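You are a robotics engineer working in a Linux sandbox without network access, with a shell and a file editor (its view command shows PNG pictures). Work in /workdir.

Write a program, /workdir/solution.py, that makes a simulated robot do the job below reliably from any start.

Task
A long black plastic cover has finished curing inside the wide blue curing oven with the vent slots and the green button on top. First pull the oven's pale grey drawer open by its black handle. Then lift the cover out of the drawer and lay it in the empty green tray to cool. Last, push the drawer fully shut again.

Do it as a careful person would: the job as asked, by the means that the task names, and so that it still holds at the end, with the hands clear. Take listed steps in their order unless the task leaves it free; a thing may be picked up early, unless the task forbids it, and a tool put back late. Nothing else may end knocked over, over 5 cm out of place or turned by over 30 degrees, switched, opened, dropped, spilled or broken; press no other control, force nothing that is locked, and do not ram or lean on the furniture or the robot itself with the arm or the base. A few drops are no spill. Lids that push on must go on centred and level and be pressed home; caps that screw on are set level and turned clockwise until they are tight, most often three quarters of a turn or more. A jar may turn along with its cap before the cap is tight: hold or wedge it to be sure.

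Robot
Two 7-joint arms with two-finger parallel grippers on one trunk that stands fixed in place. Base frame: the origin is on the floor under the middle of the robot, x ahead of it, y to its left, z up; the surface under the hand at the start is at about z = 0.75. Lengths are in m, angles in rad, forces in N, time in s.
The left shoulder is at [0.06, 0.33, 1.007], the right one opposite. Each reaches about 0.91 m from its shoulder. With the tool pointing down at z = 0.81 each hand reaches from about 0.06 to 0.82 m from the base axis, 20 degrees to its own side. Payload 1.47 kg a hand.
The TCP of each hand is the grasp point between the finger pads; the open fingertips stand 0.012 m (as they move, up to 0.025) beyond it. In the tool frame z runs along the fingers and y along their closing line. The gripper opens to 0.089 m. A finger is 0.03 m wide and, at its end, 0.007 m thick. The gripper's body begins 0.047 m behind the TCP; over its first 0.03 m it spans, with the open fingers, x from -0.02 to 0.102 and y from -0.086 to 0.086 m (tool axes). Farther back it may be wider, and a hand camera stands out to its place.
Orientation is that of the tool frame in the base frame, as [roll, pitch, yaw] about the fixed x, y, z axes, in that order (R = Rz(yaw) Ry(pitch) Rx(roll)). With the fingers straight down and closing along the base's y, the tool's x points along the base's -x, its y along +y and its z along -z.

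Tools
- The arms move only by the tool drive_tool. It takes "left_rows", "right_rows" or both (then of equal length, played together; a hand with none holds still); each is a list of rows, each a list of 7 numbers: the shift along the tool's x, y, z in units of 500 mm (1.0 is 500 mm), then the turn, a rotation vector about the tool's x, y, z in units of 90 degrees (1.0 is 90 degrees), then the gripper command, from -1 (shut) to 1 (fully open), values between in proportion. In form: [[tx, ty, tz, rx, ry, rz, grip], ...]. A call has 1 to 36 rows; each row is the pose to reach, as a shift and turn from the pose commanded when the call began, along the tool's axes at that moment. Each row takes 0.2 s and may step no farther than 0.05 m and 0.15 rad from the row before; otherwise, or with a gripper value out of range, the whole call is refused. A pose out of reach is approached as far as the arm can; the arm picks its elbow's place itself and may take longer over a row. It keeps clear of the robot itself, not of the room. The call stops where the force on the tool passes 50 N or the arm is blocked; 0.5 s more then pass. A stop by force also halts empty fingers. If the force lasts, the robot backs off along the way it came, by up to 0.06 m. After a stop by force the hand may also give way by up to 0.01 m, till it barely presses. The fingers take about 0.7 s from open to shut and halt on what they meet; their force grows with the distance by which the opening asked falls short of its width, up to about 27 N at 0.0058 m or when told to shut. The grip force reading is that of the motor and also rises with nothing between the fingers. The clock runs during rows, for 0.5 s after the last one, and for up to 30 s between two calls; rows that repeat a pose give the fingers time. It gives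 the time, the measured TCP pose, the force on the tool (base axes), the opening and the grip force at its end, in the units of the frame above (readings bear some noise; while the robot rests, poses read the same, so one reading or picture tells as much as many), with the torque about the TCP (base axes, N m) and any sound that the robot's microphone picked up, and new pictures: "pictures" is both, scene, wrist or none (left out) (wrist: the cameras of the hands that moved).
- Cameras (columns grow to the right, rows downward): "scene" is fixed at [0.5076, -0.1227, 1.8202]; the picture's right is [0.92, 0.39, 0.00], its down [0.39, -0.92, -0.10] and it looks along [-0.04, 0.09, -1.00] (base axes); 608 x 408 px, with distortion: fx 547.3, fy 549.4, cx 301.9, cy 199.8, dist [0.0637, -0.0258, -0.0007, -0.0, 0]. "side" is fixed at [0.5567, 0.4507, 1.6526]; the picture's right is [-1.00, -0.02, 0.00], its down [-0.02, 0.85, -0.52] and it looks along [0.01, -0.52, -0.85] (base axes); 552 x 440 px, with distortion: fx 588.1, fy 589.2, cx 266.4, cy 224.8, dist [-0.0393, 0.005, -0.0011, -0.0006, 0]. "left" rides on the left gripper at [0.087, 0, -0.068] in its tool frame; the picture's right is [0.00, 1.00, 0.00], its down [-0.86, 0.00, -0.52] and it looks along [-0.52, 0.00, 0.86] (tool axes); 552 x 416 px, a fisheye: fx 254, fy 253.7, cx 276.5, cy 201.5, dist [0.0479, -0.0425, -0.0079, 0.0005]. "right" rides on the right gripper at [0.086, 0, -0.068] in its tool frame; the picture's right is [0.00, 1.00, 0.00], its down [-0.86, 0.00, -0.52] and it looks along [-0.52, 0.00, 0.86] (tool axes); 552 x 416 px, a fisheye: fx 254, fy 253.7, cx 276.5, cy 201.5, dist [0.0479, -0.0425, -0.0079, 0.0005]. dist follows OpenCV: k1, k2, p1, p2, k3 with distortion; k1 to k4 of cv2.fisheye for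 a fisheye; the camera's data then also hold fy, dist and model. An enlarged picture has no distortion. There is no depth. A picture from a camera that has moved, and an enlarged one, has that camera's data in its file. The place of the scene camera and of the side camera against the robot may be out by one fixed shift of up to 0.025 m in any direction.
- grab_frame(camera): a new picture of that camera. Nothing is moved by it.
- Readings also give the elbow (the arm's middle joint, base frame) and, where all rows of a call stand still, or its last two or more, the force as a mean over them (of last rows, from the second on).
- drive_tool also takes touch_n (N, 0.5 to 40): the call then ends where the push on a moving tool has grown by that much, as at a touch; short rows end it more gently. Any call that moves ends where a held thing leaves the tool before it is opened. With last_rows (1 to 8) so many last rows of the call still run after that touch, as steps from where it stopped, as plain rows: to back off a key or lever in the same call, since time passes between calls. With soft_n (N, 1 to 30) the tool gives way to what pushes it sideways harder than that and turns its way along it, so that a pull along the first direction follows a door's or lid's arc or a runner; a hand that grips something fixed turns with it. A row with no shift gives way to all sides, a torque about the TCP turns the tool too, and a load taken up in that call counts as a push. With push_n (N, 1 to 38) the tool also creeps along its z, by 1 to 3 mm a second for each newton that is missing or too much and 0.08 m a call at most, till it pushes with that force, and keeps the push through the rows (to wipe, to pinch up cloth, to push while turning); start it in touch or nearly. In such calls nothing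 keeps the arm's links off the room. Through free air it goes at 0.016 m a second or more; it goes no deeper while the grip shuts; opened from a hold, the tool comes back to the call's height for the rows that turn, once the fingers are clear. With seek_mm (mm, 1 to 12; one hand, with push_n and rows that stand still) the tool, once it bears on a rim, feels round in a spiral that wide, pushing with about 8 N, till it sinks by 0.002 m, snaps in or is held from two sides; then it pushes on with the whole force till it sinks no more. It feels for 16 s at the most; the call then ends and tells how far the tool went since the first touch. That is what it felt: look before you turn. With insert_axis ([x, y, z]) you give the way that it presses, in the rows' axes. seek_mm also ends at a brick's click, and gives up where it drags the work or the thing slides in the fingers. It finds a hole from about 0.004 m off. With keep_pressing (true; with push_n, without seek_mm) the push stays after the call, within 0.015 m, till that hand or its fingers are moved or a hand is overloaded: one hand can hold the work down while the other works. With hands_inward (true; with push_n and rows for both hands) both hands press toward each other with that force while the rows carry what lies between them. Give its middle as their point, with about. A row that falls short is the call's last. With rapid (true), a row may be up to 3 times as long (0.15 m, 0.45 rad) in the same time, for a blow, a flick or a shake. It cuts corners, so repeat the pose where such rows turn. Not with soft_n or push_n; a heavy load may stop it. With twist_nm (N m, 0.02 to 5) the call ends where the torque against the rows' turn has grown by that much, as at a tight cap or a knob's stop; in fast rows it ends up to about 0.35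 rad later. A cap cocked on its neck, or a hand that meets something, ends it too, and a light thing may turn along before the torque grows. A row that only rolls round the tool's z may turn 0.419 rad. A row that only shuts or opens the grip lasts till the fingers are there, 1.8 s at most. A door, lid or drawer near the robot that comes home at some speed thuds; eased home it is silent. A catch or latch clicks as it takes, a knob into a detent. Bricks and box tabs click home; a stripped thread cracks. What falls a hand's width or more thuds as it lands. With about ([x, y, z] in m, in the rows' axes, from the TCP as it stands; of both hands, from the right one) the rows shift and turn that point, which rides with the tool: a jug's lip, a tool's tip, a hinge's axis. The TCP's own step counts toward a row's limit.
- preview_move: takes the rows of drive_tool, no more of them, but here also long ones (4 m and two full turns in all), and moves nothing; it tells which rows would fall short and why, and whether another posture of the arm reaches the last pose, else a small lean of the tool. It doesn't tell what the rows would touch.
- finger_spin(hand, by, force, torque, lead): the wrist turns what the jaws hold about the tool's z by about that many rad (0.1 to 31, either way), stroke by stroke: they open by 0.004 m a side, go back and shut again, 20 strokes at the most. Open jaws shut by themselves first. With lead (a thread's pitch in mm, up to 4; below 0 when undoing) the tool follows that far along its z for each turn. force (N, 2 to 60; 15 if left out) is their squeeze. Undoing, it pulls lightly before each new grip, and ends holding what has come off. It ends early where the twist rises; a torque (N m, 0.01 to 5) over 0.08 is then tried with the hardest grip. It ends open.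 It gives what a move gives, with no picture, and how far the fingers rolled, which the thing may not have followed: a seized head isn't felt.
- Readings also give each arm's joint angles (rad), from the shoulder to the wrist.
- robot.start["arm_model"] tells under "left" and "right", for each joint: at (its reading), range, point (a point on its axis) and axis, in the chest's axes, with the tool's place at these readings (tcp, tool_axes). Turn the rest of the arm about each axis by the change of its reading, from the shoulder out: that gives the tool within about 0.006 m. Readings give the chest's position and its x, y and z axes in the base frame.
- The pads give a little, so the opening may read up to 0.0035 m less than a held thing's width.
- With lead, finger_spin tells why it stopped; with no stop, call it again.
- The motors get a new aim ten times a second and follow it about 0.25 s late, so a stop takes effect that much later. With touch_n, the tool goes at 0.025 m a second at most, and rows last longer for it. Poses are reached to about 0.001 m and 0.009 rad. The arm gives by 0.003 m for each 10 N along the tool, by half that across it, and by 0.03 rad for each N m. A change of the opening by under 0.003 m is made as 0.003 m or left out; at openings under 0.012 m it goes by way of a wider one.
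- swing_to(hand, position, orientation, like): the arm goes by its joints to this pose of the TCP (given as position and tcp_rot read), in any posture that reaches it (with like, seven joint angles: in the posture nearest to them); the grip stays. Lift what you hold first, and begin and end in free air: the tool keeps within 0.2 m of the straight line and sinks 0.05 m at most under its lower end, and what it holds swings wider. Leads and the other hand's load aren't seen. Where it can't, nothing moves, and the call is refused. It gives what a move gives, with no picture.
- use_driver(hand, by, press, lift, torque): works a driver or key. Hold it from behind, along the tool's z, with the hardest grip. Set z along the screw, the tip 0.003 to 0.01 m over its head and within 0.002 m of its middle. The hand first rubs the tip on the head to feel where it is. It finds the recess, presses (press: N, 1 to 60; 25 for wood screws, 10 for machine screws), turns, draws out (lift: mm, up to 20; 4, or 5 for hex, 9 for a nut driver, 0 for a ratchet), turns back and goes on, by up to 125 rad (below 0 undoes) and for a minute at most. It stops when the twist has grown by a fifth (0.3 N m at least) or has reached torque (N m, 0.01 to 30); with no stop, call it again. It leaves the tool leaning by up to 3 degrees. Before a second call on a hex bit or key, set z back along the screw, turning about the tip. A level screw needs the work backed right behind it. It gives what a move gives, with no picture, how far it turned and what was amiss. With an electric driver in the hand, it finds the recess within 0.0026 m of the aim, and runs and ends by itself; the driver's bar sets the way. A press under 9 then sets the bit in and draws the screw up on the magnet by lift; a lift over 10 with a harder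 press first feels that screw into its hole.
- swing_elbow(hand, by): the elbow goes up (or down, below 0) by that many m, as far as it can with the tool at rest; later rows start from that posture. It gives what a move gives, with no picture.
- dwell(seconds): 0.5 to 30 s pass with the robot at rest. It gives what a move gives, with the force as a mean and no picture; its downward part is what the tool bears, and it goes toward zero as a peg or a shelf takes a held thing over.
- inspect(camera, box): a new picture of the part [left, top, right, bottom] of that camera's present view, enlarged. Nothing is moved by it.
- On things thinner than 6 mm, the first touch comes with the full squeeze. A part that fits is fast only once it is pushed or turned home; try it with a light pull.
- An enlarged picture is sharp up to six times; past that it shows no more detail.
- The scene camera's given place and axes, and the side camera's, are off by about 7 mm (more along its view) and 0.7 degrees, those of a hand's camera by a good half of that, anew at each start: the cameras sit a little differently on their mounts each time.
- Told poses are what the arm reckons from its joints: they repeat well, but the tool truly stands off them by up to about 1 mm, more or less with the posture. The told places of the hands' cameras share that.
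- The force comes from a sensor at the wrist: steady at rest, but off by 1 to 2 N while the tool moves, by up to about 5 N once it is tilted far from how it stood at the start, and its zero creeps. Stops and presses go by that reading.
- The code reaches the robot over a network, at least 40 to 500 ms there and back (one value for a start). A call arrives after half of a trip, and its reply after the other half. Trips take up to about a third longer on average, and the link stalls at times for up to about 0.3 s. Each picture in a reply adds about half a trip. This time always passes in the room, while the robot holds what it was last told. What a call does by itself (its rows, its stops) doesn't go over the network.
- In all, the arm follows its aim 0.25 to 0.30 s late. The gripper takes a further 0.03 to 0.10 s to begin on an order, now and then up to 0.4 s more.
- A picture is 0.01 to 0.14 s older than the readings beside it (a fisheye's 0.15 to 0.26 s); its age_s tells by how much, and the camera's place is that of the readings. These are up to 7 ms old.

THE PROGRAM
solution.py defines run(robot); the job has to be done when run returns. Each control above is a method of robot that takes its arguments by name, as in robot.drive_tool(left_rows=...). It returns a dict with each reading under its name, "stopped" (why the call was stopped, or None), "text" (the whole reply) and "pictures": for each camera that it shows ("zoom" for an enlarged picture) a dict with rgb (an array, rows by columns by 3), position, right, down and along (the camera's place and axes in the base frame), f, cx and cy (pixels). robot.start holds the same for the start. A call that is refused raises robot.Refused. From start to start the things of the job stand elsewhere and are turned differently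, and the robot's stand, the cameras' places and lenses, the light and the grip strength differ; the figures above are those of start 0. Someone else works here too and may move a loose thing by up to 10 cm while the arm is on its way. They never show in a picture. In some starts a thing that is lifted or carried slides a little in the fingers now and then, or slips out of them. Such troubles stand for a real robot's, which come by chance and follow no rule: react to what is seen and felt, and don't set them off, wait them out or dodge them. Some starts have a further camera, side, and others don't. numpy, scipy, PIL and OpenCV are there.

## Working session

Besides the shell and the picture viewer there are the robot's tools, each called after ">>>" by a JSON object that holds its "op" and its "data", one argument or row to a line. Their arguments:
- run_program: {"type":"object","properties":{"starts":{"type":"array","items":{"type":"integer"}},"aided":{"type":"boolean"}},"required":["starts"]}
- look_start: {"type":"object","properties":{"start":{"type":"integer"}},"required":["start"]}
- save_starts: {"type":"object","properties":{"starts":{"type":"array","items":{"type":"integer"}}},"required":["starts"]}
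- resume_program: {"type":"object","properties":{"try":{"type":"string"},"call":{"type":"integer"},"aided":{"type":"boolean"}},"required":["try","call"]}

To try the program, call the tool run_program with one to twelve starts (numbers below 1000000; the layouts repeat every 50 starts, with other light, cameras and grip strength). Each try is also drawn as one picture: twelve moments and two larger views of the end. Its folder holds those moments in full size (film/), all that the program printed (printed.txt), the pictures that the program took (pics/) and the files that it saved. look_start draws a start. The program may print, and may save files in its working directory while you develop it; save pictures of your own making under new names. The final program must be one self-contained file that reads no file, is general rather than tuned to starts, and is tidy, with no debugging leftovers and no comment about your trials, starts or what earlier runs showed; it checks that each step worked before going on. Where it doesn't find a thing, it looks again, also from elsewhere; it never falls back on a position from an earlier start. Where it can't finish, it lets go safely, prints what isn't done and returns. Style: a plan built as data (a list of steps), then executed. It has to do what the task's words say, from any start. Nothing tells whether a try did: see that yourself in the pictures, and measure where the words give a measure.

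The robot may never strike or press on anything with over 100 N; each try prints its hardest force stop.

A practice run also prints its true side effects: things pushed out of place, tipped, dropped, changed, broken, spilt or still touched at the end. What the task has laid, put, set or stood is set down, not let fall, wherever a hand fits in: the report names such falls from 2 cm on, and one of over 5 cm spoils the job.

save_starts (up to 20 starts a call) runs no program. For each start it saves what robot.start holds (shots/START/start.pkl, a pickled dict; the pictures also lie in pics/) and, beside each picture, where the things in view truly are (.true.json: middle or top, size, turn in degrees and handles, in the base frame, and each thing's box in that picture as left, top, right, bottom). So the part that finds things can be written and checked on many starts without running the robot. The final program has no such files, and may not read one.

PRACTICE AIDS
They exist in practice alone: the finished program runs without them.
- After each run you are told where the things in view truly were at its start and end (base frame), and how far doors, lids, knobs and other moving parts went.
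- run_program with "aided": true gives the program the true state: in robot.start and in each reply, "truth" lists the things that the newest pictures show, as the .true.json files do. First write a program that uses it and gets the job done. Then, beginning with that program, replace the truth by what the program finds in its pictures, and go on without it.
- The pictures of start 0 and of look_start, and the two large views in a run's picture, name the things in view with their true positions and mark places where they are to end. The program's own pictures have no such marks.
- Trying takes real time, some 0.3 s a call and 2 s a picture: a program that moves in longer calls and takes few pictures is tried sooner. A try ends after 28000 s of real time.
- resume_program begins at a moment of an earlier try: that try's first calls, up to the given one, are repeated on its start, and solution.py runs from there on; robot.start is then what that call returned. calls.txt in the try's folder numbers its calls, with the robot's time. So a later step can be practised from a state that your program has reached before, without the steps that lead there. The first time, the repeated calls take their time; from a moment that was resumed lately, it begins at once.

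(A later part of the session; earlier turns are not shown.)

```bash
cd /workdir && cat src/d_act.py
```

```text
# ---------------------------------------------------------------- the hands

CRUISE = 0.92
HOVER = 0.11
OVERHEAD = turn(X, 20) @ DOWN
SIDELONG = turn(X, -68) @ aim(-Z, -Y)


class Miss(Trouble):
    """One attempt went wrong in a way that another look and another attempt can mend."""


class Hand:
    """One arm, moved along straight lines."""

    def __init__(self, robot, side):
        self.robot, self.side, self.reply = robot, side, robot.start
        self.opening = FULL_OPENING
        self.mount = np.zeros(6)

    @property
    def position(self):
        return np.array(self.reply[self.side + "_position"])

    @property
    def axes(self):
        return Rotation.from_euler("xyz", self.reply[self.side + "_tcp_rot"]).as_matrix()

    @property
    def width(self):
        return self.reply[self.side + "_width"]

    def drive(self, position=None, axes=None, opening=None, step=0.035, settle=0, **options):
        """Go straight to a pose; returns why the move was stopped, or None."""
        position = self.position if position is None else position
        axes = self.axes if axes is None else axes
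        self.opening = self.opening if opening is None else min(opening, FULL_OPENING)
        while True:
            shift = (position - self.position) @ self.axes
            twist = Rotation.from_matrix(self.axes.T @ axes).as_rotvec()
            count = int(max(np.linalg.norm(shift) / step, np.linalg.norm(twist) / 0.12)) + 1
            shares = [min(1, row / count) for row in range(1, count + settle + 1)]
            rows = [[*map(float, share * np.r_[shift / 0.5, twist / (np.pi / 2)]), float(2 * self.opening / FULL_OPENING - 1)]
                    for share in shares[:36]]
            before = self.position
            self.reply = self.robot.drive_tool(**{self.side + "_rows": rows}, **options)
            if self.reply["stopped"] or count <= 36 or np.linalg.norm(self.position - before) < 0.01:
                return self.reply["stopped"]

    def move(self, position=None, axes=None, opening=None, **options):
        """A move through free air, which has to arrive."""
        stopped = self.drive(position, axes, opening, **options)
        if stopped:
            raise Miss(stopped)
        if position is not None and np.linalg.norm(self.position - position) > 0.015:
            raise Miss("the hand did not get where it was sent")

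    def feel(self, position, axes=None, force=5):
        """Creep toward a pose till something is touched; returns how far short of it the hand is."""
        way = unit(position - self.position)
        self.drive(position, axes, step=0.005, touch_n=force)
        return (position - self.position) @ way

    def rise(self, height):
        if self.position[2] < height - 0.005:
            self.move(within_reach(np.r_[self.position[:2], height], self.axes))

    def travel(self, position, axes, opening=None):
        """Go to a pose over the top of everything on the bench."""
        position = within_reach(position, axes)
        if np.linalg.norm((position - self.position)[:2]) > 0.03:
            self.rise(CRUISE)
        if position[2] < CRUISE - 0.015:
            self.move(within_reach(np.r_[position[:2], max(CRUISE, min(self.position[2], 0.95))], axes), axes, opening)
        self.move(position, axes, opening, settle=2)

    def view(self):
        picture = self.robot.grab_frame(camera=self.side)
        return View({**self.reply, "pictures": picture["pictures"]}, self.side, self.mount)

    def look_from(self, position, axes):
        self.travel(position, axes, FULL_OPENING)
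        return self.view()

    def holds(self, width):
        return self.opening == 0 and max(width - 0.008, 0.0012) < self.width < width + 0.008

    def carry(self, position, axes, width, step=0.02):
        self.move(position, axes, step=step)
        if not self.holds(width):
            raise Miss("the thing slipped out of the fingers")

    def let_go(self):
        """Set down whatever is held, open the fingers a little and rise clear."""
        if self.opening == 0 and self.width > 0.0012:
            self.feel(np.r_[self.position[:2], BENCH + 0.02])
            self.drive(opening=self.width + 0.01, settle=2)
        self.drive(within_reach(np.r_[self.position[:2], max(self.position[2], CRUISE)], self.axes), step=0.015)


# ---------------------------------------------------------------- the job

OVEN_LOOKOUTS = [(0.58, -0.07, 1.02), (0.55, -0.3, 1.02), (0.5, 0.13, 1.02), (0.42, -0.07, 1.05)]
BENCH_LOOKOUTS = [(-0.14, -0.2), (-0.34, -0.14), (-0.32, 0.1), (-0.15, 0.02)]
SPARE_LOOKOUTS = [(-0.42, -0.36), (-0.44, -0.24)]
ROUGH_SPANS = (0.012, 0.009, 0.006, 0.004, 0.003, 0.002)
WANTED_TRAVEL = 0.16
ALL_WAYS = range(-100, 80, 10)


class Job:
    """What is known about the bench, and the steps that work on it."""

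    def __init__(self, robot):
        self.hand, self.watcher = Hand(robot, "right"), Hand(robot, "left")
        self.oven = self.tray = self.cover = self.bench = None
        self.things, self.views, self.homes = [], [], {}
        self.drawn = 0.0

    # ---- looking

    def look_down(self, x, y):
        """A view from over a place given in the oven's frame."""
        return self.hand.look_from(self.oven.point(x, y, 0.23), self.oven.axes @ OVERHEAD)

    def find_oven(self):
        hand = self.hand
        forward = turn(Y, -28) @ aim(-Z, -X)
        for lookout in OVEN_LOOKOUTS:
            hand.mount[:] = 0
            views = [hand.look_from(np.array(lookout), forward)]
            for oven in search(views, OVEN, (lookout[0] + 0.22, lookout[1], 0), (0.2, 0.24), range(-20, 21, 5), step=0.01):
                views.append(hand.look_from(oven.point(-0.09, 0, 0.17), oven.axes @ turn(Y, -10) @ forward))
                refine(views, [oven], [oven.pose, hand.mount], ROUGH_SPANS)
                if match(views, OVEN, oven.pose[None], BENCH, 0.004)[0] > 0.6:
                    return oven, views
        raise Trouble("the oven was not found")

    def survey(self):
        """Find the oven, the tray and the things in front of the drawer; learn both cameras' mounts."""
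        hand, watcher = self.hand, self.watcher
        watcher.move(np.array([0.38, 0.45, 1.1]), SIDELONG)
        self.oven, slanted = self.find_oven()
        oven = self.oven
        self.views = [self.look_down(x, y) for x, y in BENCH_LOOKOUTS]
        refine(slanted + self.views, [oven], [oven.pose, hand.mount], ROUGH_SPANS)
        middle = (*oven.point(-0.2, 0)[:2], oven.pose[2])
        self.things = []
        for kind in (PAD, SPONGE, BRUSH):
            self.things += search(self.views, kind, middle, (0.16, 0.26), ALL_WAYS[::2])
        self.things += search(self.views, BOARD, (*oven.point(-0.38, -0.05)[:2], oven.pose[2]), (0.14, 0.2), ALL_WAYS, step=0.012)
        for lamp in search(self.views, LAMP, middle, (0.16, 0.24), range(-45, 45, 15), step=0.006, count=4):
            if clearance(lamp.point()[None], [thing.solid() for thing in self.things]) > 0.02:
                self.things.append(lamp)
        self.tray = self.find_tray()
        self.things.append(self.tray)
        everything = [oven] + self.things
        refine(slanted + self.views, everything, [thing.pose for thing in everything] + [hand.mount])
        watcher.move(self.tray.point() + (0, 0.3, 0.33), SIDELONG, settle=2)
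        refine([watcher.view()], [self.tray], [watcher.mount], ROUGH_SPANS)

    def find_tray(self):
        views = self.views
        for x, y in [(-0.42, 0.1), (-0.45, 0.25), (-0.45, -0.1), (-0.45, -0.3)]:
            for tray in search(views, TRAY, (*self.oven.point(x, y)[:2], self.oven.pose[2]), (0.16, 0.22), ALL_WAYS, step=0.014):
                return tray
            views = [self.look_down(x, y - 0.05), self.watcher.view()]
        raise Trouble("the green tray was not found")

    def sight(self, thing, views, reach):
        """Update the thing's pose if the views show it within `reach` of where it was last known."""
        period = 90 if thing.kind.width == thing.kind.length else 180
        yaws = range(-period // 2, period // 2, 10) if reach > 0.03 else (-5, 0, 5)
        step = 0.012 if thing.kind is TRAY else 0.007
        twins = [other.solid() for other in self.things if other.kind is thing.kind and other is not thing]
        for found in search(views, thing.kind, thing.pose, (reach, reach), yaws, thing.foot, step, 1 + len(twins)):
            if clearance(found.point()[None], twins) > 0.01:
                refine(views, [found], [found.pose])
                thing.pose = found.pose
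                return True
        return False

    def find_again(self, thing):
        """Look for a thing round its last known place, from more than one side if need be."""
        x, y, _ = self.oven.local(thing.point())
        views = []
        for dx, dy in ((0, -0.07), (-0.1, 0), (0.03, -0.17)):
            views.append(self.look_down(x + dx, y + dy))
            if self.sight(thing, views, 0.14):
                return
        raise Trouble(f"the {thing.kind.name} was not found again")

    def measure_drawer(self, view):
        """How far the drawer stands out, by its front plate."""
        middle = (*self.oven.point(-TRAVEL / 2)[:2], self.oven.pose[2])
        for plate in search([view], DRAWER, middle, (TRAVEL / 2 + 0.01, 0), (0,), step=0.004):
            refine([view], [plate], [plate.pose])
            return -self.oven.local(plate.point())[0]
        raise Miss("the drawer's front was not seen")

    def look_at_drawer(self):
        view = self.hand.look_from(self.oven.point(-0.1 - self.drawn, 0, 0.18), self.oven.axes @ turn(Y, -25) @ DOWN)
        self.drawn = self.measure_drawer(view)

    def find_cover(self):
        """Look for the cover in the drawer, in the tray and on the bench, first where it was last."""
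        oven = self.oven
        pan = (*oven.point((PLATE_BACK + PAN_BACK) / 2 - self.drawn)[:2], oven.pose[2])
        places = [(pan, (0.065, 0.09), BENCH + PAN_FLOOR, (-0.11, -0.07)), (pan, (0.065, 0.09), BENCH + PAN_FLOOR, (-0.15, 0.02))]
        for point in (self.tray.point(), oven.point(-0.28, 0.08), oven.point(-0.28, -0.15)):
            places.append(((*point[:2], oven.pose[2]), (0.15, 0.16), BENCH + TRAY_FLOOR, oven.local(point)[:2] - (0, 0.07)))
        if self.cover:
            places.sort(key=lambda place: np.hypot(*(self.cover.pose - place[0])[:2]))
        views = []
        for middle, reach, foot, lookout in places:
            views = views[-1:] + [self.look_down(*lookout)]
            for cover in search(views, COVER, middle, reach, ALL_WAYS, foot):
                refine(views, [cover], [cover.pose])
                return cover
        raise Trouble("the cover was not found")

    # ---- what stands where

    def solids(self, without=None):
        oven, out = self.oven, self.drawn
        solids = [(oven, (OVEN_FRONT, -OVEN_HALF - 0.005), (OVEN_BACK, OVEN_HALF + 0.005), OVEN_TOP + 0.004),
                  (oven, (PLATE_FRONT - out, -PLATE_HALF), (PLATE_BACK - out, PLATE_HALF), PLATE_TOP + 0.001),
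                  (oven, (-0.006 - out, -0.066), (PLATE_FRONT - out, 0.066), HANDLE_Z + 0.006),
                  (oven, (PLATE_BACK - out, -PAN_HALF), (PLATE_BACK + 0.008 - out, PAN_HALF), PAN_LIP + 0.004),
                  (oven, (PAN_BACK - 0.008 - out, -PAN_HALF), (PAN_BACK - out, PAN_HALF), PAN_LIP + 0.004)]
        x, y = TRAY.width / 2, TRAY.length / 2
        solids += [(self.tray, (s * x - 0.006, -y), (s * x + 0.006, y), TRAY.height) for s in (-1, 1)]
        solids += [(self.tray, (-x, s * y - 0.006), (x, s * y + 0.006), TRAY.height) for s in (-1, 1)]
        return solids + [thing.solid() for thing in self.others(without) if thing is not self.tray]

    def others(self, thing):
        return [other for other in self.things if other is not thing]

    def in_the_way(self):
        """The things that the drawer would run into, the largest first."""
        blockers = [thing for thing in self.things if thing.kind.width < 0.07 and free_travel(self.oven, thing) < WANTED_TRAVEL]
        return sorted(blockers, key=lambda thing: (-thing.kind.length, thing.pose[1]))

    def in_tray(self, cover):
        corners = abs(self.tray.local(cover.corners(-0.006)))[:, :2]
        return (corners < (TRAY.width / 2 - 0.008, TRAY.length / 2 - 0.008)).all()

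    # ---- handling

    def take(self, thing, choose, attempt):
        """Grip a thing as `choose` plans it, after a last look from just above; returns the grip."""
        hand = self.hand
        for _ in range(4):
            grip, before = choose(), thing.pose.copy()
            if grip is None:
                raise Trouble(f"no clear grip on the {thing.kind.name} is in reach")
            position, axes = grip.at(thing)
            view = hand.look_from(position + HOVER * Z - 0.015 * self.oven.axes[:, 0], axes)
            if not self.sight(thing, [view], 0.014):
                raise Miss(f"the {thing.kind.name} is not where it was")
            if np.hypot(*(thing.pose - before)[:2]) < 0.005 and abs(thing.pose[2] - before[2]) < 0.08:
                break
        position, axes = grip.at(thing)
        position = position + (0, 0.0015, -0.0015)[attempt % 3] * thing.axes[:, 0]
        hand.move(within_reach(position + HOVER * Z, axes), axes, grip.opening, settle=1)
        hand.move(position + 0.05 * Z, axes, step=0.02, settle=1)
        if hand.feel(position, axes) > 0.005:
            raise Miss(f"the fingers met something on their way down to the {thing.kind.name}")
        hand.move(opening=0, settle=2)
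        if not hand.holds(grip.width):
            raise Miss(f"the fingers missed the {thing.kind.name}")
        return grip

    def set_down(self, position, axes, grip):
        """Lower the held thing till it rests; returns False, still holding it, if it rests too high."""
        hand = self.hand
        if hand.position[2] > position[2] + 0.05:
            hand.carry(position + 0.045 * Z, axes, grip.width)
        short = hand.feel(position - 0.012 * Z, axes) - 0.012
        if short > 0.006:
            short = hand.feel(position - 0.012 * Z, axes, 9) - 0.012
        if not hand.holds(grip.width):
            raise Miss("the thing slipped out of the fingers")
        if abs(short + 0.001) > 0.01:
            return False
        hand.move(opening=max(grip.width + 0.008, 0.02), settle=2)
        hand.move(within_reach(hand.position + HOVER * Z, axes), step=0.015)
        return True

    def shift(self, thing, choose, goal, attempt):
        """Carry a thing, low over the bench, to the pose that `goal` gives for its grip."""
        hand = self.hand
        grip = self.take(thing, choose, attempt)
        target = goal(grip)
        _, bend, lift = best_route(self.bench, thing, self.others(thing), target[None, :2])
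        centred = replace(grip, spot=(0, grip.spot[1]))
        try:
            for pose in (thing.pose, np.r_[bend, target[2]], target):
                position, axes = (grip if pose is thing.pose else centred).at(replace(thing, pose=pose))
                hand.carry(position + lift * Z, axes, grip.width, 0.01 if pose is thing.pose else 0.02)
            if not self.set_down(position, axes, grip):
                raise Miss(f"the {thing.kind.name} does not rest on the bench there")
        finally:
            thing.pose = np.r_[(hand.position - position + replace(thing, pose=pose).point())[:2], pose[2]]
        hand.move(opening=FULL_OPENING, settle=2)
        if not self.sight(thing, [hand.view()], 0.02):
            raise Miss(f"the {thing.kind.name} is not where it was put")

    # ---- the steps; each is told how many attempts at it have failed

    def set_aside(self, attempt, thing):
        if self.bench is None:
            self.views += [self.look_down(x, y) for x, y in SPARE_LOOKOUTS]
            self.bench = BenchMap(self.views, self.things, self.oven)
        if attempt:
            self.find_again(thing)
        if free_travel(self.oven, thing) > TRAVEL + 0.02:
            return
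        places, costs = parking_places(self.bench, thing, self.others(thing), self.oven)
        if not len(places):
            raise Trouble(f"there is no room for the {thing.kind.name}")
        goal = replace(thing, pose=np.r_[best_route(self.bench, thing, self.others(thing), places, costs)[0], thing.pose[2]])

        def parking(grip):
            self.homes.setdefault(thing, (np.r_[thing.point(grip.spot[0])[:2], thing.pose[2]], grip))
            return goal.pose

        self.shift(thing, lambda: best_grip(straddles(thing.kind), thing, goal, self.solids(thing)), parking, attempt)

    def put_back(self, attempt, thing):
        if thing not in self.homes:
            return
        home, first = self.homes[thing]
        if attempt:
            self.find_again(thing)
        if np.hypot(*(thing.pose - home)[:2]) < 0.012 and abs(thing.pose[2] - home[2]) < 0.2:
            return
        options = [(cost + (grip.lean - first.lean) ** 2 / 50 + abs(grip.spot[1] - first.spot[1]) * 200, grip)
                   for cost, grip in straddles(thing.kind)]
        self.shift(thing, lambda: best_grip(options, thing, replace(thing, pose=home), self.solids(thing)), lambda grip: home, attempt)

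    def open_drawer(self, attempt):
        hand, oven = self.hand, self.oven
        room = min(free_travel(oven, thing) for thing in self.things)
        travel = min(TRAVEL + 0.02, max(room, min(0.15, room + 0.04)))
        if attempt:
            self.look_at_drawer()
        handle = oven.point(-self.drawn, 0, HANDLE_Z)
        for tilt in range(35, 61, 5):
            axes = oven.axes @ turn(Y, -tilt) @ DOWN
            if stretch(handle - 0.013 * axes[:, 2], axes) < 0.635:
                break
        hand.travel(handle - 0.08 * axes[:, 2], axes, 0.028)
        hand.move(handle - 0.045 * axes[:, 2], axes, step=0.02)
        if hand.feel(handle - 0.013 * axes[:, 2], axes, 8) > 0.005:
            raise Miss("the fingers met something on their way to the handle")
        hand.drive(opening=0, settle=3, soft_n=4)
        try:
            if not hand.holds(HANDLE_BAR):
                raise Miss("the fingers missed the handle")
            start = hand.position
            hand.feel(start - (travel - self.drawn) * oven.axes[:, 0], axes, 14 + 4 * attempt)
            self.drawn += (start - hand.position) @ oven.axes[:, 0]
            gripped = hand.holds(HANDLE_BAR)
        finally:
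            hand.drive(opening=0.023, settle=1)
            hand.drive(hand.position - 0.07 * axes[:, 2], step=0.02)
        if not gripped or self.drawn < min(travel, TRAVEL) - 0.01:
            raise Miss("the drawer did not come out far enough")

    def lift_out(self, cover, grip):
        """Raise the held cover out of the drawer, or off whatever it lies on."""
        hand = self.hand
        position, axes = grip.at(cover)
        hand.carry(position + 0.02 * Z, axes, grip.width, 0.006)
        if cover.foot > BENCH + 0.01:
            position, axes = way_out(cover, grip, self.oven, self.solids()[:2], 0.09)
            hand.carry(position, axes, grip.width, 0.008)
            position = position - 0.02 * Z
        hand.carry(position + (BENCH + 0.13 - cover.foot) * Z, axes, grip.width, 0.01)

    def check_tray(self):
        """Make sure, with the other hand's camera, where the tray stands now."""
        views = [self.watcher.view()]
        if not (self.sight(self.tray, views, 0.02) or self.sight(self.tray, views, 0.13)):
            self.hand.move(self.hand.position - 0.2 * self.oven.axes[:, 1], step=0.02, settle=2)
            if not self.sight(self.tray, [self.watcher.view(), self.hand.view()], 0.2):
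                raise Trouble("the green tray was not found again")

    def move_cover(self, attempt):
        hand, tray = self.hand, self.tray
        cover = self.cover = self.find_cover()
        if attempt and self.in_tray(cover):
            return

        def bed():
            return Thing(COVER, tray.pose.copy(), BENCH + TRAY_FLOOR)

        def choose():
            ways = [pinches(), straddles(COVER)][::-1 if attempt == 3 else 1]
            return best_grip(ways[0], cover, bed(), self.solids()) or best_grip(ways[1], cover, bed(), self.solids())

        grip = self.take(cover, choose, attempt)
        self.lift_out(cover, grip)
        height = hand.position[2]
        try:
            for _ in range(4):
                position, axes = grip.level().at(bed())
                hand.carry(within_reach(np.r_[position[:2], height], axes), axes, grip.width)
                self.check_tray()
                position, axes = grip.level().at(bed())
                if np.linalg.norm((position - hand.position)[:2]) < 0.02 and self.set_down(position, axes, grip):
                    break
                hand.rise(height)
            else:
                raise Miss("the cover does not rest on the tray's floor")
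        finally:
            cover.pose[:2] = hand.position[:2]
        self.cover = self.find_cover()
        self.sight(tray, [hand.view()], 0.02)
        if not self.in_tray(self.cover):
            raise Miss("the cover does not lie inside the tray")

    def shut_drawer(self, attempt):
        hand, oven = self.hand, self.oven
        self.look_at_drawer()
        axes = oven.axes @ turn(Y, -45) @ DOWN

        def against(out):
            return oven.point(PLATE_FRONT - out - 0.005, 0, 0.069) - tip_reach(0) * axes[:, 2]

        hand.travel(against(self.drawn + 0.025) + 0.04 * Z, axes, 0)
        hand.move(against(self.drawn + 0.012), axes, step=0.015)
        short = hand.feel(against(-0.014), axes, 12 + 4 * attempt) - 0.014
        self.drawn = max(short, 0)
        hand.move(hand.position - 0.04 * oven.axes[:, 0] + 0.05 * Z, step=0.02)
        self.look_at_drawer()
        if short > 0.004 or self.drawn > 0.004:
            raise Miss("the drawer is not fully shut")
        self.drawn = 0.0

    def withdraw(self, attempt):
        self.hand.travel(np.array([0.45, -0.3, 1.03]), DOWN, FULL_OPENING)


# ---------------------------------------------------------------- the plan

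@dataclass
class Step:
    """One step of the plan; the job goes on without a step that is not `needed`."""
    text: str
    action: object
    arguments: tuple = ()
    needed: bool = True


def make_plan(job):
    blockers = job.in_the_way()
    return ([Step(f"set the {thing.kind.name} out of the drawer's way", job.set_aside, (thing,), False) for thing in blockers]
            + [Step("pull the drawer open", job.open_drawer),
               Step("lay the cover in the green tray", job.move_cover),
               Step("push the drawer shut", job.shut_drawer)]
            + [Step(f"put the {thing.kind.name} back", job.put_back, (thing,), False) for thing in reversed(blockers)]
            + [Step("take the hand clear", job.withdraw)])


def perform(job, step, attempts=5):
    """Try a step till it has worked; after a failed attempt the hand is empty and clear."""
    for attempt in range(attempts):
        try:
            step.action(attempt, *step.arguments)
            return True
        except (Trouble, job.hand.robot.Refused) as trouble:
            print(f"{step.text}: {trouble}")
            job.hand.let_go()
            if not isinstance(trouble, Miss):
                break
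    return False


def execute(job, plan):
    for index, step in enumerate(plan):
        if not perform(job, step):
            for undone in plan[index:] if step.needed else [step]:
                print("Not done:", undone.text)
            if step.needed:
                return


def run(robot):
    job = Job(robot)
    if perform(job, Step("look over the bench", lambda attempt: job.survey()), attempts=2):
        execute(job, make_plan(job))
    else:
        print("Not done: the drawer was not opened and the cover was not moved")
```

```bash
cd /workdir && cat src/z_dev.py dev/lg.sh dev/ctx.sh dev/ev.py
```

```text
# ======================= development logging
import pickle as _pickle, builtins as _b, sys as _sys, time as _time
_LOG = open('log.txt', 'w')
def log(*a): _b.print(*a, file=_LOG, flush=True)
def print(*a): log('PRINT', *a); _b.print(*a)
np.set_printoptions(precision=4, suppress=True, linewidth=200)
_NAMES = {'oven':'curing box drawer','drawer':'curing box drawer','cover':'black yoke cover','tray':'green pass tray','pad':'alcohol pad','lamp head':'lamp head','sponge':'sponge','brush':'board brush','circuit board':'driver board'}
_TRUTH = []
def _callers():
    f = _sys._getframe(2); names = []
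    while f and f.f_code.co_name != 'perform':
        if f.f_code.co_name not in ('drive', 'call', '<listcomp>', '<lambda>', 'wrapped'): names.append(f.f_code.co_name)
        f = f.f_back
    return '/'.join(names[::-1])
class _Robot:
    def __init__(s, r): s.r = r; s.start = r.start; s.Refused = r.Refused; s.n = 0; s.k = 0; s.last = r.start; _TRUTH.append(r.start.get('truth', []))
    def __getattr__(s, name):
        def call(**kw):
            L = getattr(s.r, name)(**kw); s.n += 1
            if L.get('pictures'):
                _pickle.dump({**s.last, **L}, open(f'v{s.k:02d}.pkl', 'wb')); log(f'VIEW {s.k} call {s.n}', _callers(), kw.get('camera')); s.k += 1
                _TRUTH.append(L.get('truth', []))
            if name == 'drive_tool':
                s.last = L; h = 'left' if 'left_rows' in kw else 'right'
                extra = [l for l in L['text'].split('\n') if not l.startswith(('left_', 'right_', 'chest', 'time_s', 'right joints', 'left joints', 'stopped'))]
                log(f'  {s.n}', L['time_s'], _callers(), L[h + '_position'], 'F', L[h + '_ft_force'], 'w', L[h + '_width'], (L['stopped'] or '')[:75], extra or '')
            return L
        return call
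def _err(th):
    for T in _TRUTH[::-1]:
        c = [t for t in T if t['name'] == _NAMES[th.kind.name] and 'centre' in t]
        if not c: continue
        if th.kind in (OVEN, DRAWER): return np.round(np.r_[(th.pose[:2] - (np.array(c[0]['handles'][0][:2]) + [c[0]['now'] * (th.kind is OVEN), 0])) * 1e3, np.degrees(th.pose[2])], 1)
        t = min(c, key=lambda t: np.hypot(*(th.pose[:2] - t['centre'][:2]))); per = 90 if th.kind is LAMP else 180
        if th.kind is LAMP and np.hypot(*(th.pose[:2] - t['centre'][:2])) > .03 and T is not _TRUTH[0]: continue
        return np.round(np.r_[(th.pose[:2] - t['centre'][:2]) * 1e3, (np.degrees(th.pose[2]) - (t.get('yaw', 90) - (0 if th.kind in (TRAY, BOARD) else 90)) + per / 2) % per - per / 2], 1)
_search, _refine, _best_grip, _best_route, _run = search, refine, best_grip, best_route, run
def search(views, kind, *a, **k):
    t0 = _time.time(); r = _search(views, replace(kind, score=-1), *a, **k)
    for t in r: t.kind = kind; t.score = match(views, kind, t.pose[None], t.foot, 0.004)[0]
    log('SEARCH', _callers(), kind.name, len(views), [(round(float(t.score), 2), None if _err(t) is None else int(np.hypot(*_err(t)[:2]))) for t in r], f'{_time.time() - t0:.1f}s')
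    return [t for t in r if t.score > kind.score]
def refine(views, things, blocks, *a):
    _refine(views, things, blocks, *a)
    log('FIT', [(t.kind.name, t.pose.round(4).tolist(), None if _err(t) is None else _err(t).tolist()) for t in things if any(t.pose is b for b in blocks)], [(b * 1e3).round(1).tolist() for b in blocks if len(b) == 6])
def best_grip(options, thing, goal, solids):
    t0 = _time.time(); g = _best_grip(options, thing, goal, solids)
    log('GRIP', g, g and (round(float(stretch(*g.at(thing))), 3), round(float(gripper_room(*g.at(thing), g.opening, solids)), 4)), f'{_time.time() - t0:.1f}s'); return g
def best_route(bench, thing, others, *a):
    r = _best_route(bench, thing, others, *a); log('ROUTE', thing.kind.name, thing.pose, r)
    cv2.imwrite('map.png', (255 - bench.heights(others) * 2000).astype(np.uint8)[::-1, ::-1]); return r
def run(robot): _run(_Robot(robot))
#!/bin/bash
# compact log: searches, fits, prints, stops
for d in "$@"; do echo "== $d"; grep -E '^(SEARCH|FIT|GRIP|ROUTE|PRINT)|stopped|\[.[a-z]' runs/$d/log.txt | sed -E "s/np.float64//g; s/'//g; s/\[-?[0-9.]+, -?[0-9.]+, -?[0-9.]+\], \[/[/g; s/stopped in row ([0-9]+) \(right hand\): the force on the tool changed by as much as/TOUCH/; s/, /,/g" | cut -c1-${W:-220}; done
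#!/bin/bash
# context round the PRINT lines of a run: dir before after max
grep -B${2:-7} -A${3:-10} -m${4:-2} "^PRINT" runs/$1/log.txt | sed -E "s/np.float64//g; s/'//g; s/, /,/g; s/stopped in row ([0-9]+) \(right hand\)://; s/the force on the tool changed by as much as/TOUCH/; s/look_from\/travel\///; s/right hand out of reach,approached as far as the arm can//" | cut -c1-${W:-230}
import sys,pickle,glob,time,os
exec(open('src/a_base.py').read()+open('src/b_see.py').read()+open('src/c_plan.py').read())
np.set_printoptions(precision=3,suppress=True,linewidth=200)
def load(d,k): return pickle.load(open(f'runs/{d}/v{k:02d}.pkl','rb'))
def mk(d,k,mount=None):
    L=load(d,k); side=list(L['pictures'])[0]
    v=View(L,side,np.zeros(6) if mount is None else mount); v.rgb=L['pictures'][side]['rgb']; v.truth=L.get('truth',[]); return v
def draw(views,things,path='dev/a.png',cols=3,scale=1):
    ims=[]
    for v in views:
        im=(255*(v.rgb/255.)**.7).astype(np.uint8); im[v.free==0]=im[v.free==0]*.7
        im=cv2.resize(im,None,fx=scale,fy=scale,interpolation=cv2.INTER_CUBIC)
        for th in things:
            for e in th.kind.edges:
                P=placed(e.points+th.foot*Z,th.pose); ok=v.faces(P,e.facing@th.axes.T)
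                for u in (v.project(P)[0][ok]+.5)*scale-.5: cv2.circle(im,(int(u[0]*16),int(u[1]*16)),16,(255,0,0),-1,cv2.LINE_AA,4)
        ims.append(im)
    cols=min(cols,len(ims))
    while len(ims)%cols: ims.append(0*ims[0])
    cv2.imwrite(path,np.vstack([np.hstack(ims[i:i+cols]) for i in range(0,len(ims),cols)])[...,::-1])
import re
def mounts(d):
    M=re.findall(r'\[\[(-?[\d.]+(?:, -?[\d.]+){5})\]\]',open(f'runs/{d}/log.txt').read())
    M=[np.array(eval(m))*1e-3 for m in M]; return M[-2],M[-1]
NAMES={'oven':'curing box drawer','cover':'black yoke cover','tray':'green pass tray','pad':'alcohol pad','lamp head':'lamp head','sponge':'sponge','brush':'board brush','circuit board':'driver board'}
def true_things(v,kind):
    return [Thing(kind,np.r_[t['centre'][:2],np.radians(t.get('yaw',90)-(0 if kind.name in('tray','circuit board') else 90))],t['foot_top_z'][0] if 'foot_top_z' in t else BENCH) for t in v.truth if t['name']==NAMES[kind.name] and 'centre' in t]
def crop(v,th,size=70,out=260,things=None):
    c=v.project(th.point(0,0,th.kind.height/2))[0]; s=out/(2*size)
    M=np.array([[s,0,out/2-s*c[0]],[0,s,out/2-s*c[1]]])
    im=cv2.warpAffine((255*(v.rgb/255.)**.55).astype(np.uint8),M,(out,out),flags=cv2.INTER_CUBIC)
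    for t in things or [th]:
      for e in t.kind.edges:
        P=placed(e.points+t.foot*Z,t.pose); ok=v.faces(P,e.facing@t.axes.T)
        for u in v.project(P)[0][ok]@M[:,:2].T+M[:,2]: cv2.circle(im,(int(u[0]*16),int(u[1]*16)),20,(255,0,0),-1,cv2.LINE_AA,4)
    return im
def sheet(ims,cols=5,path='dev/a.png'):
    while len(ims)%cols: ims.append(0*ims[0])
    cv2.imwrite(path,np.vstack([np.hstack(ims[i:i+cols]) for i in range(0,len(ims),cols)])[...,::-1])
def dataset(pats,sel=''):
    for p in pats:
      for d in sorted(glob.glob('runs/'+p)):
        d=d[5:]; txt=open(f'runs/{d}/log.txt').read(); mr,ml=mounts(d)
        for k,who,side in re.findall(r'VIEW (\d+) call \d+ (\S+) (\w+)',txt):
            if not re.search(sel,who+' '+side): continue
            v=mk(d,int(k),(mr if side=='right' else ml).copy()); v.tag=(d,int(k),who,side); yield v
```

```bash
cd /workdir && ls runs | tail -30 && ls runs/$(ls runs | tail -1) | head -20 && ls dev && cat dev/t2.py | head -60
```

```text
006_start4
006_start7
006_start8
006_start9
007_start21
008_start15
008_start21
008_start23
009_start21
010_start0
010_start21
011_start0
011_start15
011_start21
011_start26
012_start15
012_start26
013_start15
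013_start21
014_start0
014_start15
014_start21
015_start51
015_start56
015_start64
015_start72
015_start73
015_start75
015_start76
015_start79
calls.txt
film
film.png
log.txt
map.png
pics
printed.txt
solution.py
v00.pkl
v01.pkl
v02.pkl
v03.pkl
v04.pkl
v05.pkl
v06.pkl
v07.pkl
v08.pkl
v09.pkl
v10.pkl
v11.pkl
a.png
aided1.py
aided2.py
b.png
cal.py
cam.py
ctx.sh
ev.py
explib.py
kin.py
lg.sh
log.py
m1.png
m2.png
m3.png
meas.py
meas2.py
meas3.py
mont.py
plan.py
t1.py
t2.py
t3.py
t4.py
table.py
tmp.py
tmp2.py
exec(open('dev/ev.py').read())
rng=np.random.default_rng(0)
R={};Wr={}
def fit(v,kind,pose,foot): return sum(match([v],kind,pose[None],foot,x)[0] for x in (.0015,.004))/2
for v in dataset(['014_*','015_*'],'(take/look_from|shift)/view right'):
    for kind in (LAMP,PAD,COVER):
        for t in true_things(v,kind):
            if np.hypot(*(t.pose[:2]-v.tool[0][:2]))>.06: continue
            for rep in range(3):
                f=Thing(kind,t.pose+rng.normal(0,1,3)*(.0015,.0015,.025),t.foot)
                refine([v],[f],[f.pose]); e=(f.pose-t.pose)*(1e3,1e3,57.3)
                R.setdefault(kind.name,[]).append(np.r_[abs(e),fit(v,kind,f.pose,t.foot)])
                a=rng.uniform(0,7); f=Thing(kind,t.pose+np.r_[np.array([np.cos(a),np.sin(a)])*rng.uniform(.006,.03),rng.normal()*.1],t.foot)
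                refine([v],[f],[f.pose]); e=(f.pose-t.pose)*(1e3,1e3,57.3)
                if np.hypot(*e[:2])>5: Wr.setdefault(kind.name,[]).append(fit(v,kind,f.pose,t.foot))
for k,r in R.items(): print(k,len(r),np.percentile(r,[0,3,50,90,100],axis=0).T.round(2).tolist(),'wrong',np.percentile(Wr[k],[50,90,97,100]))
```

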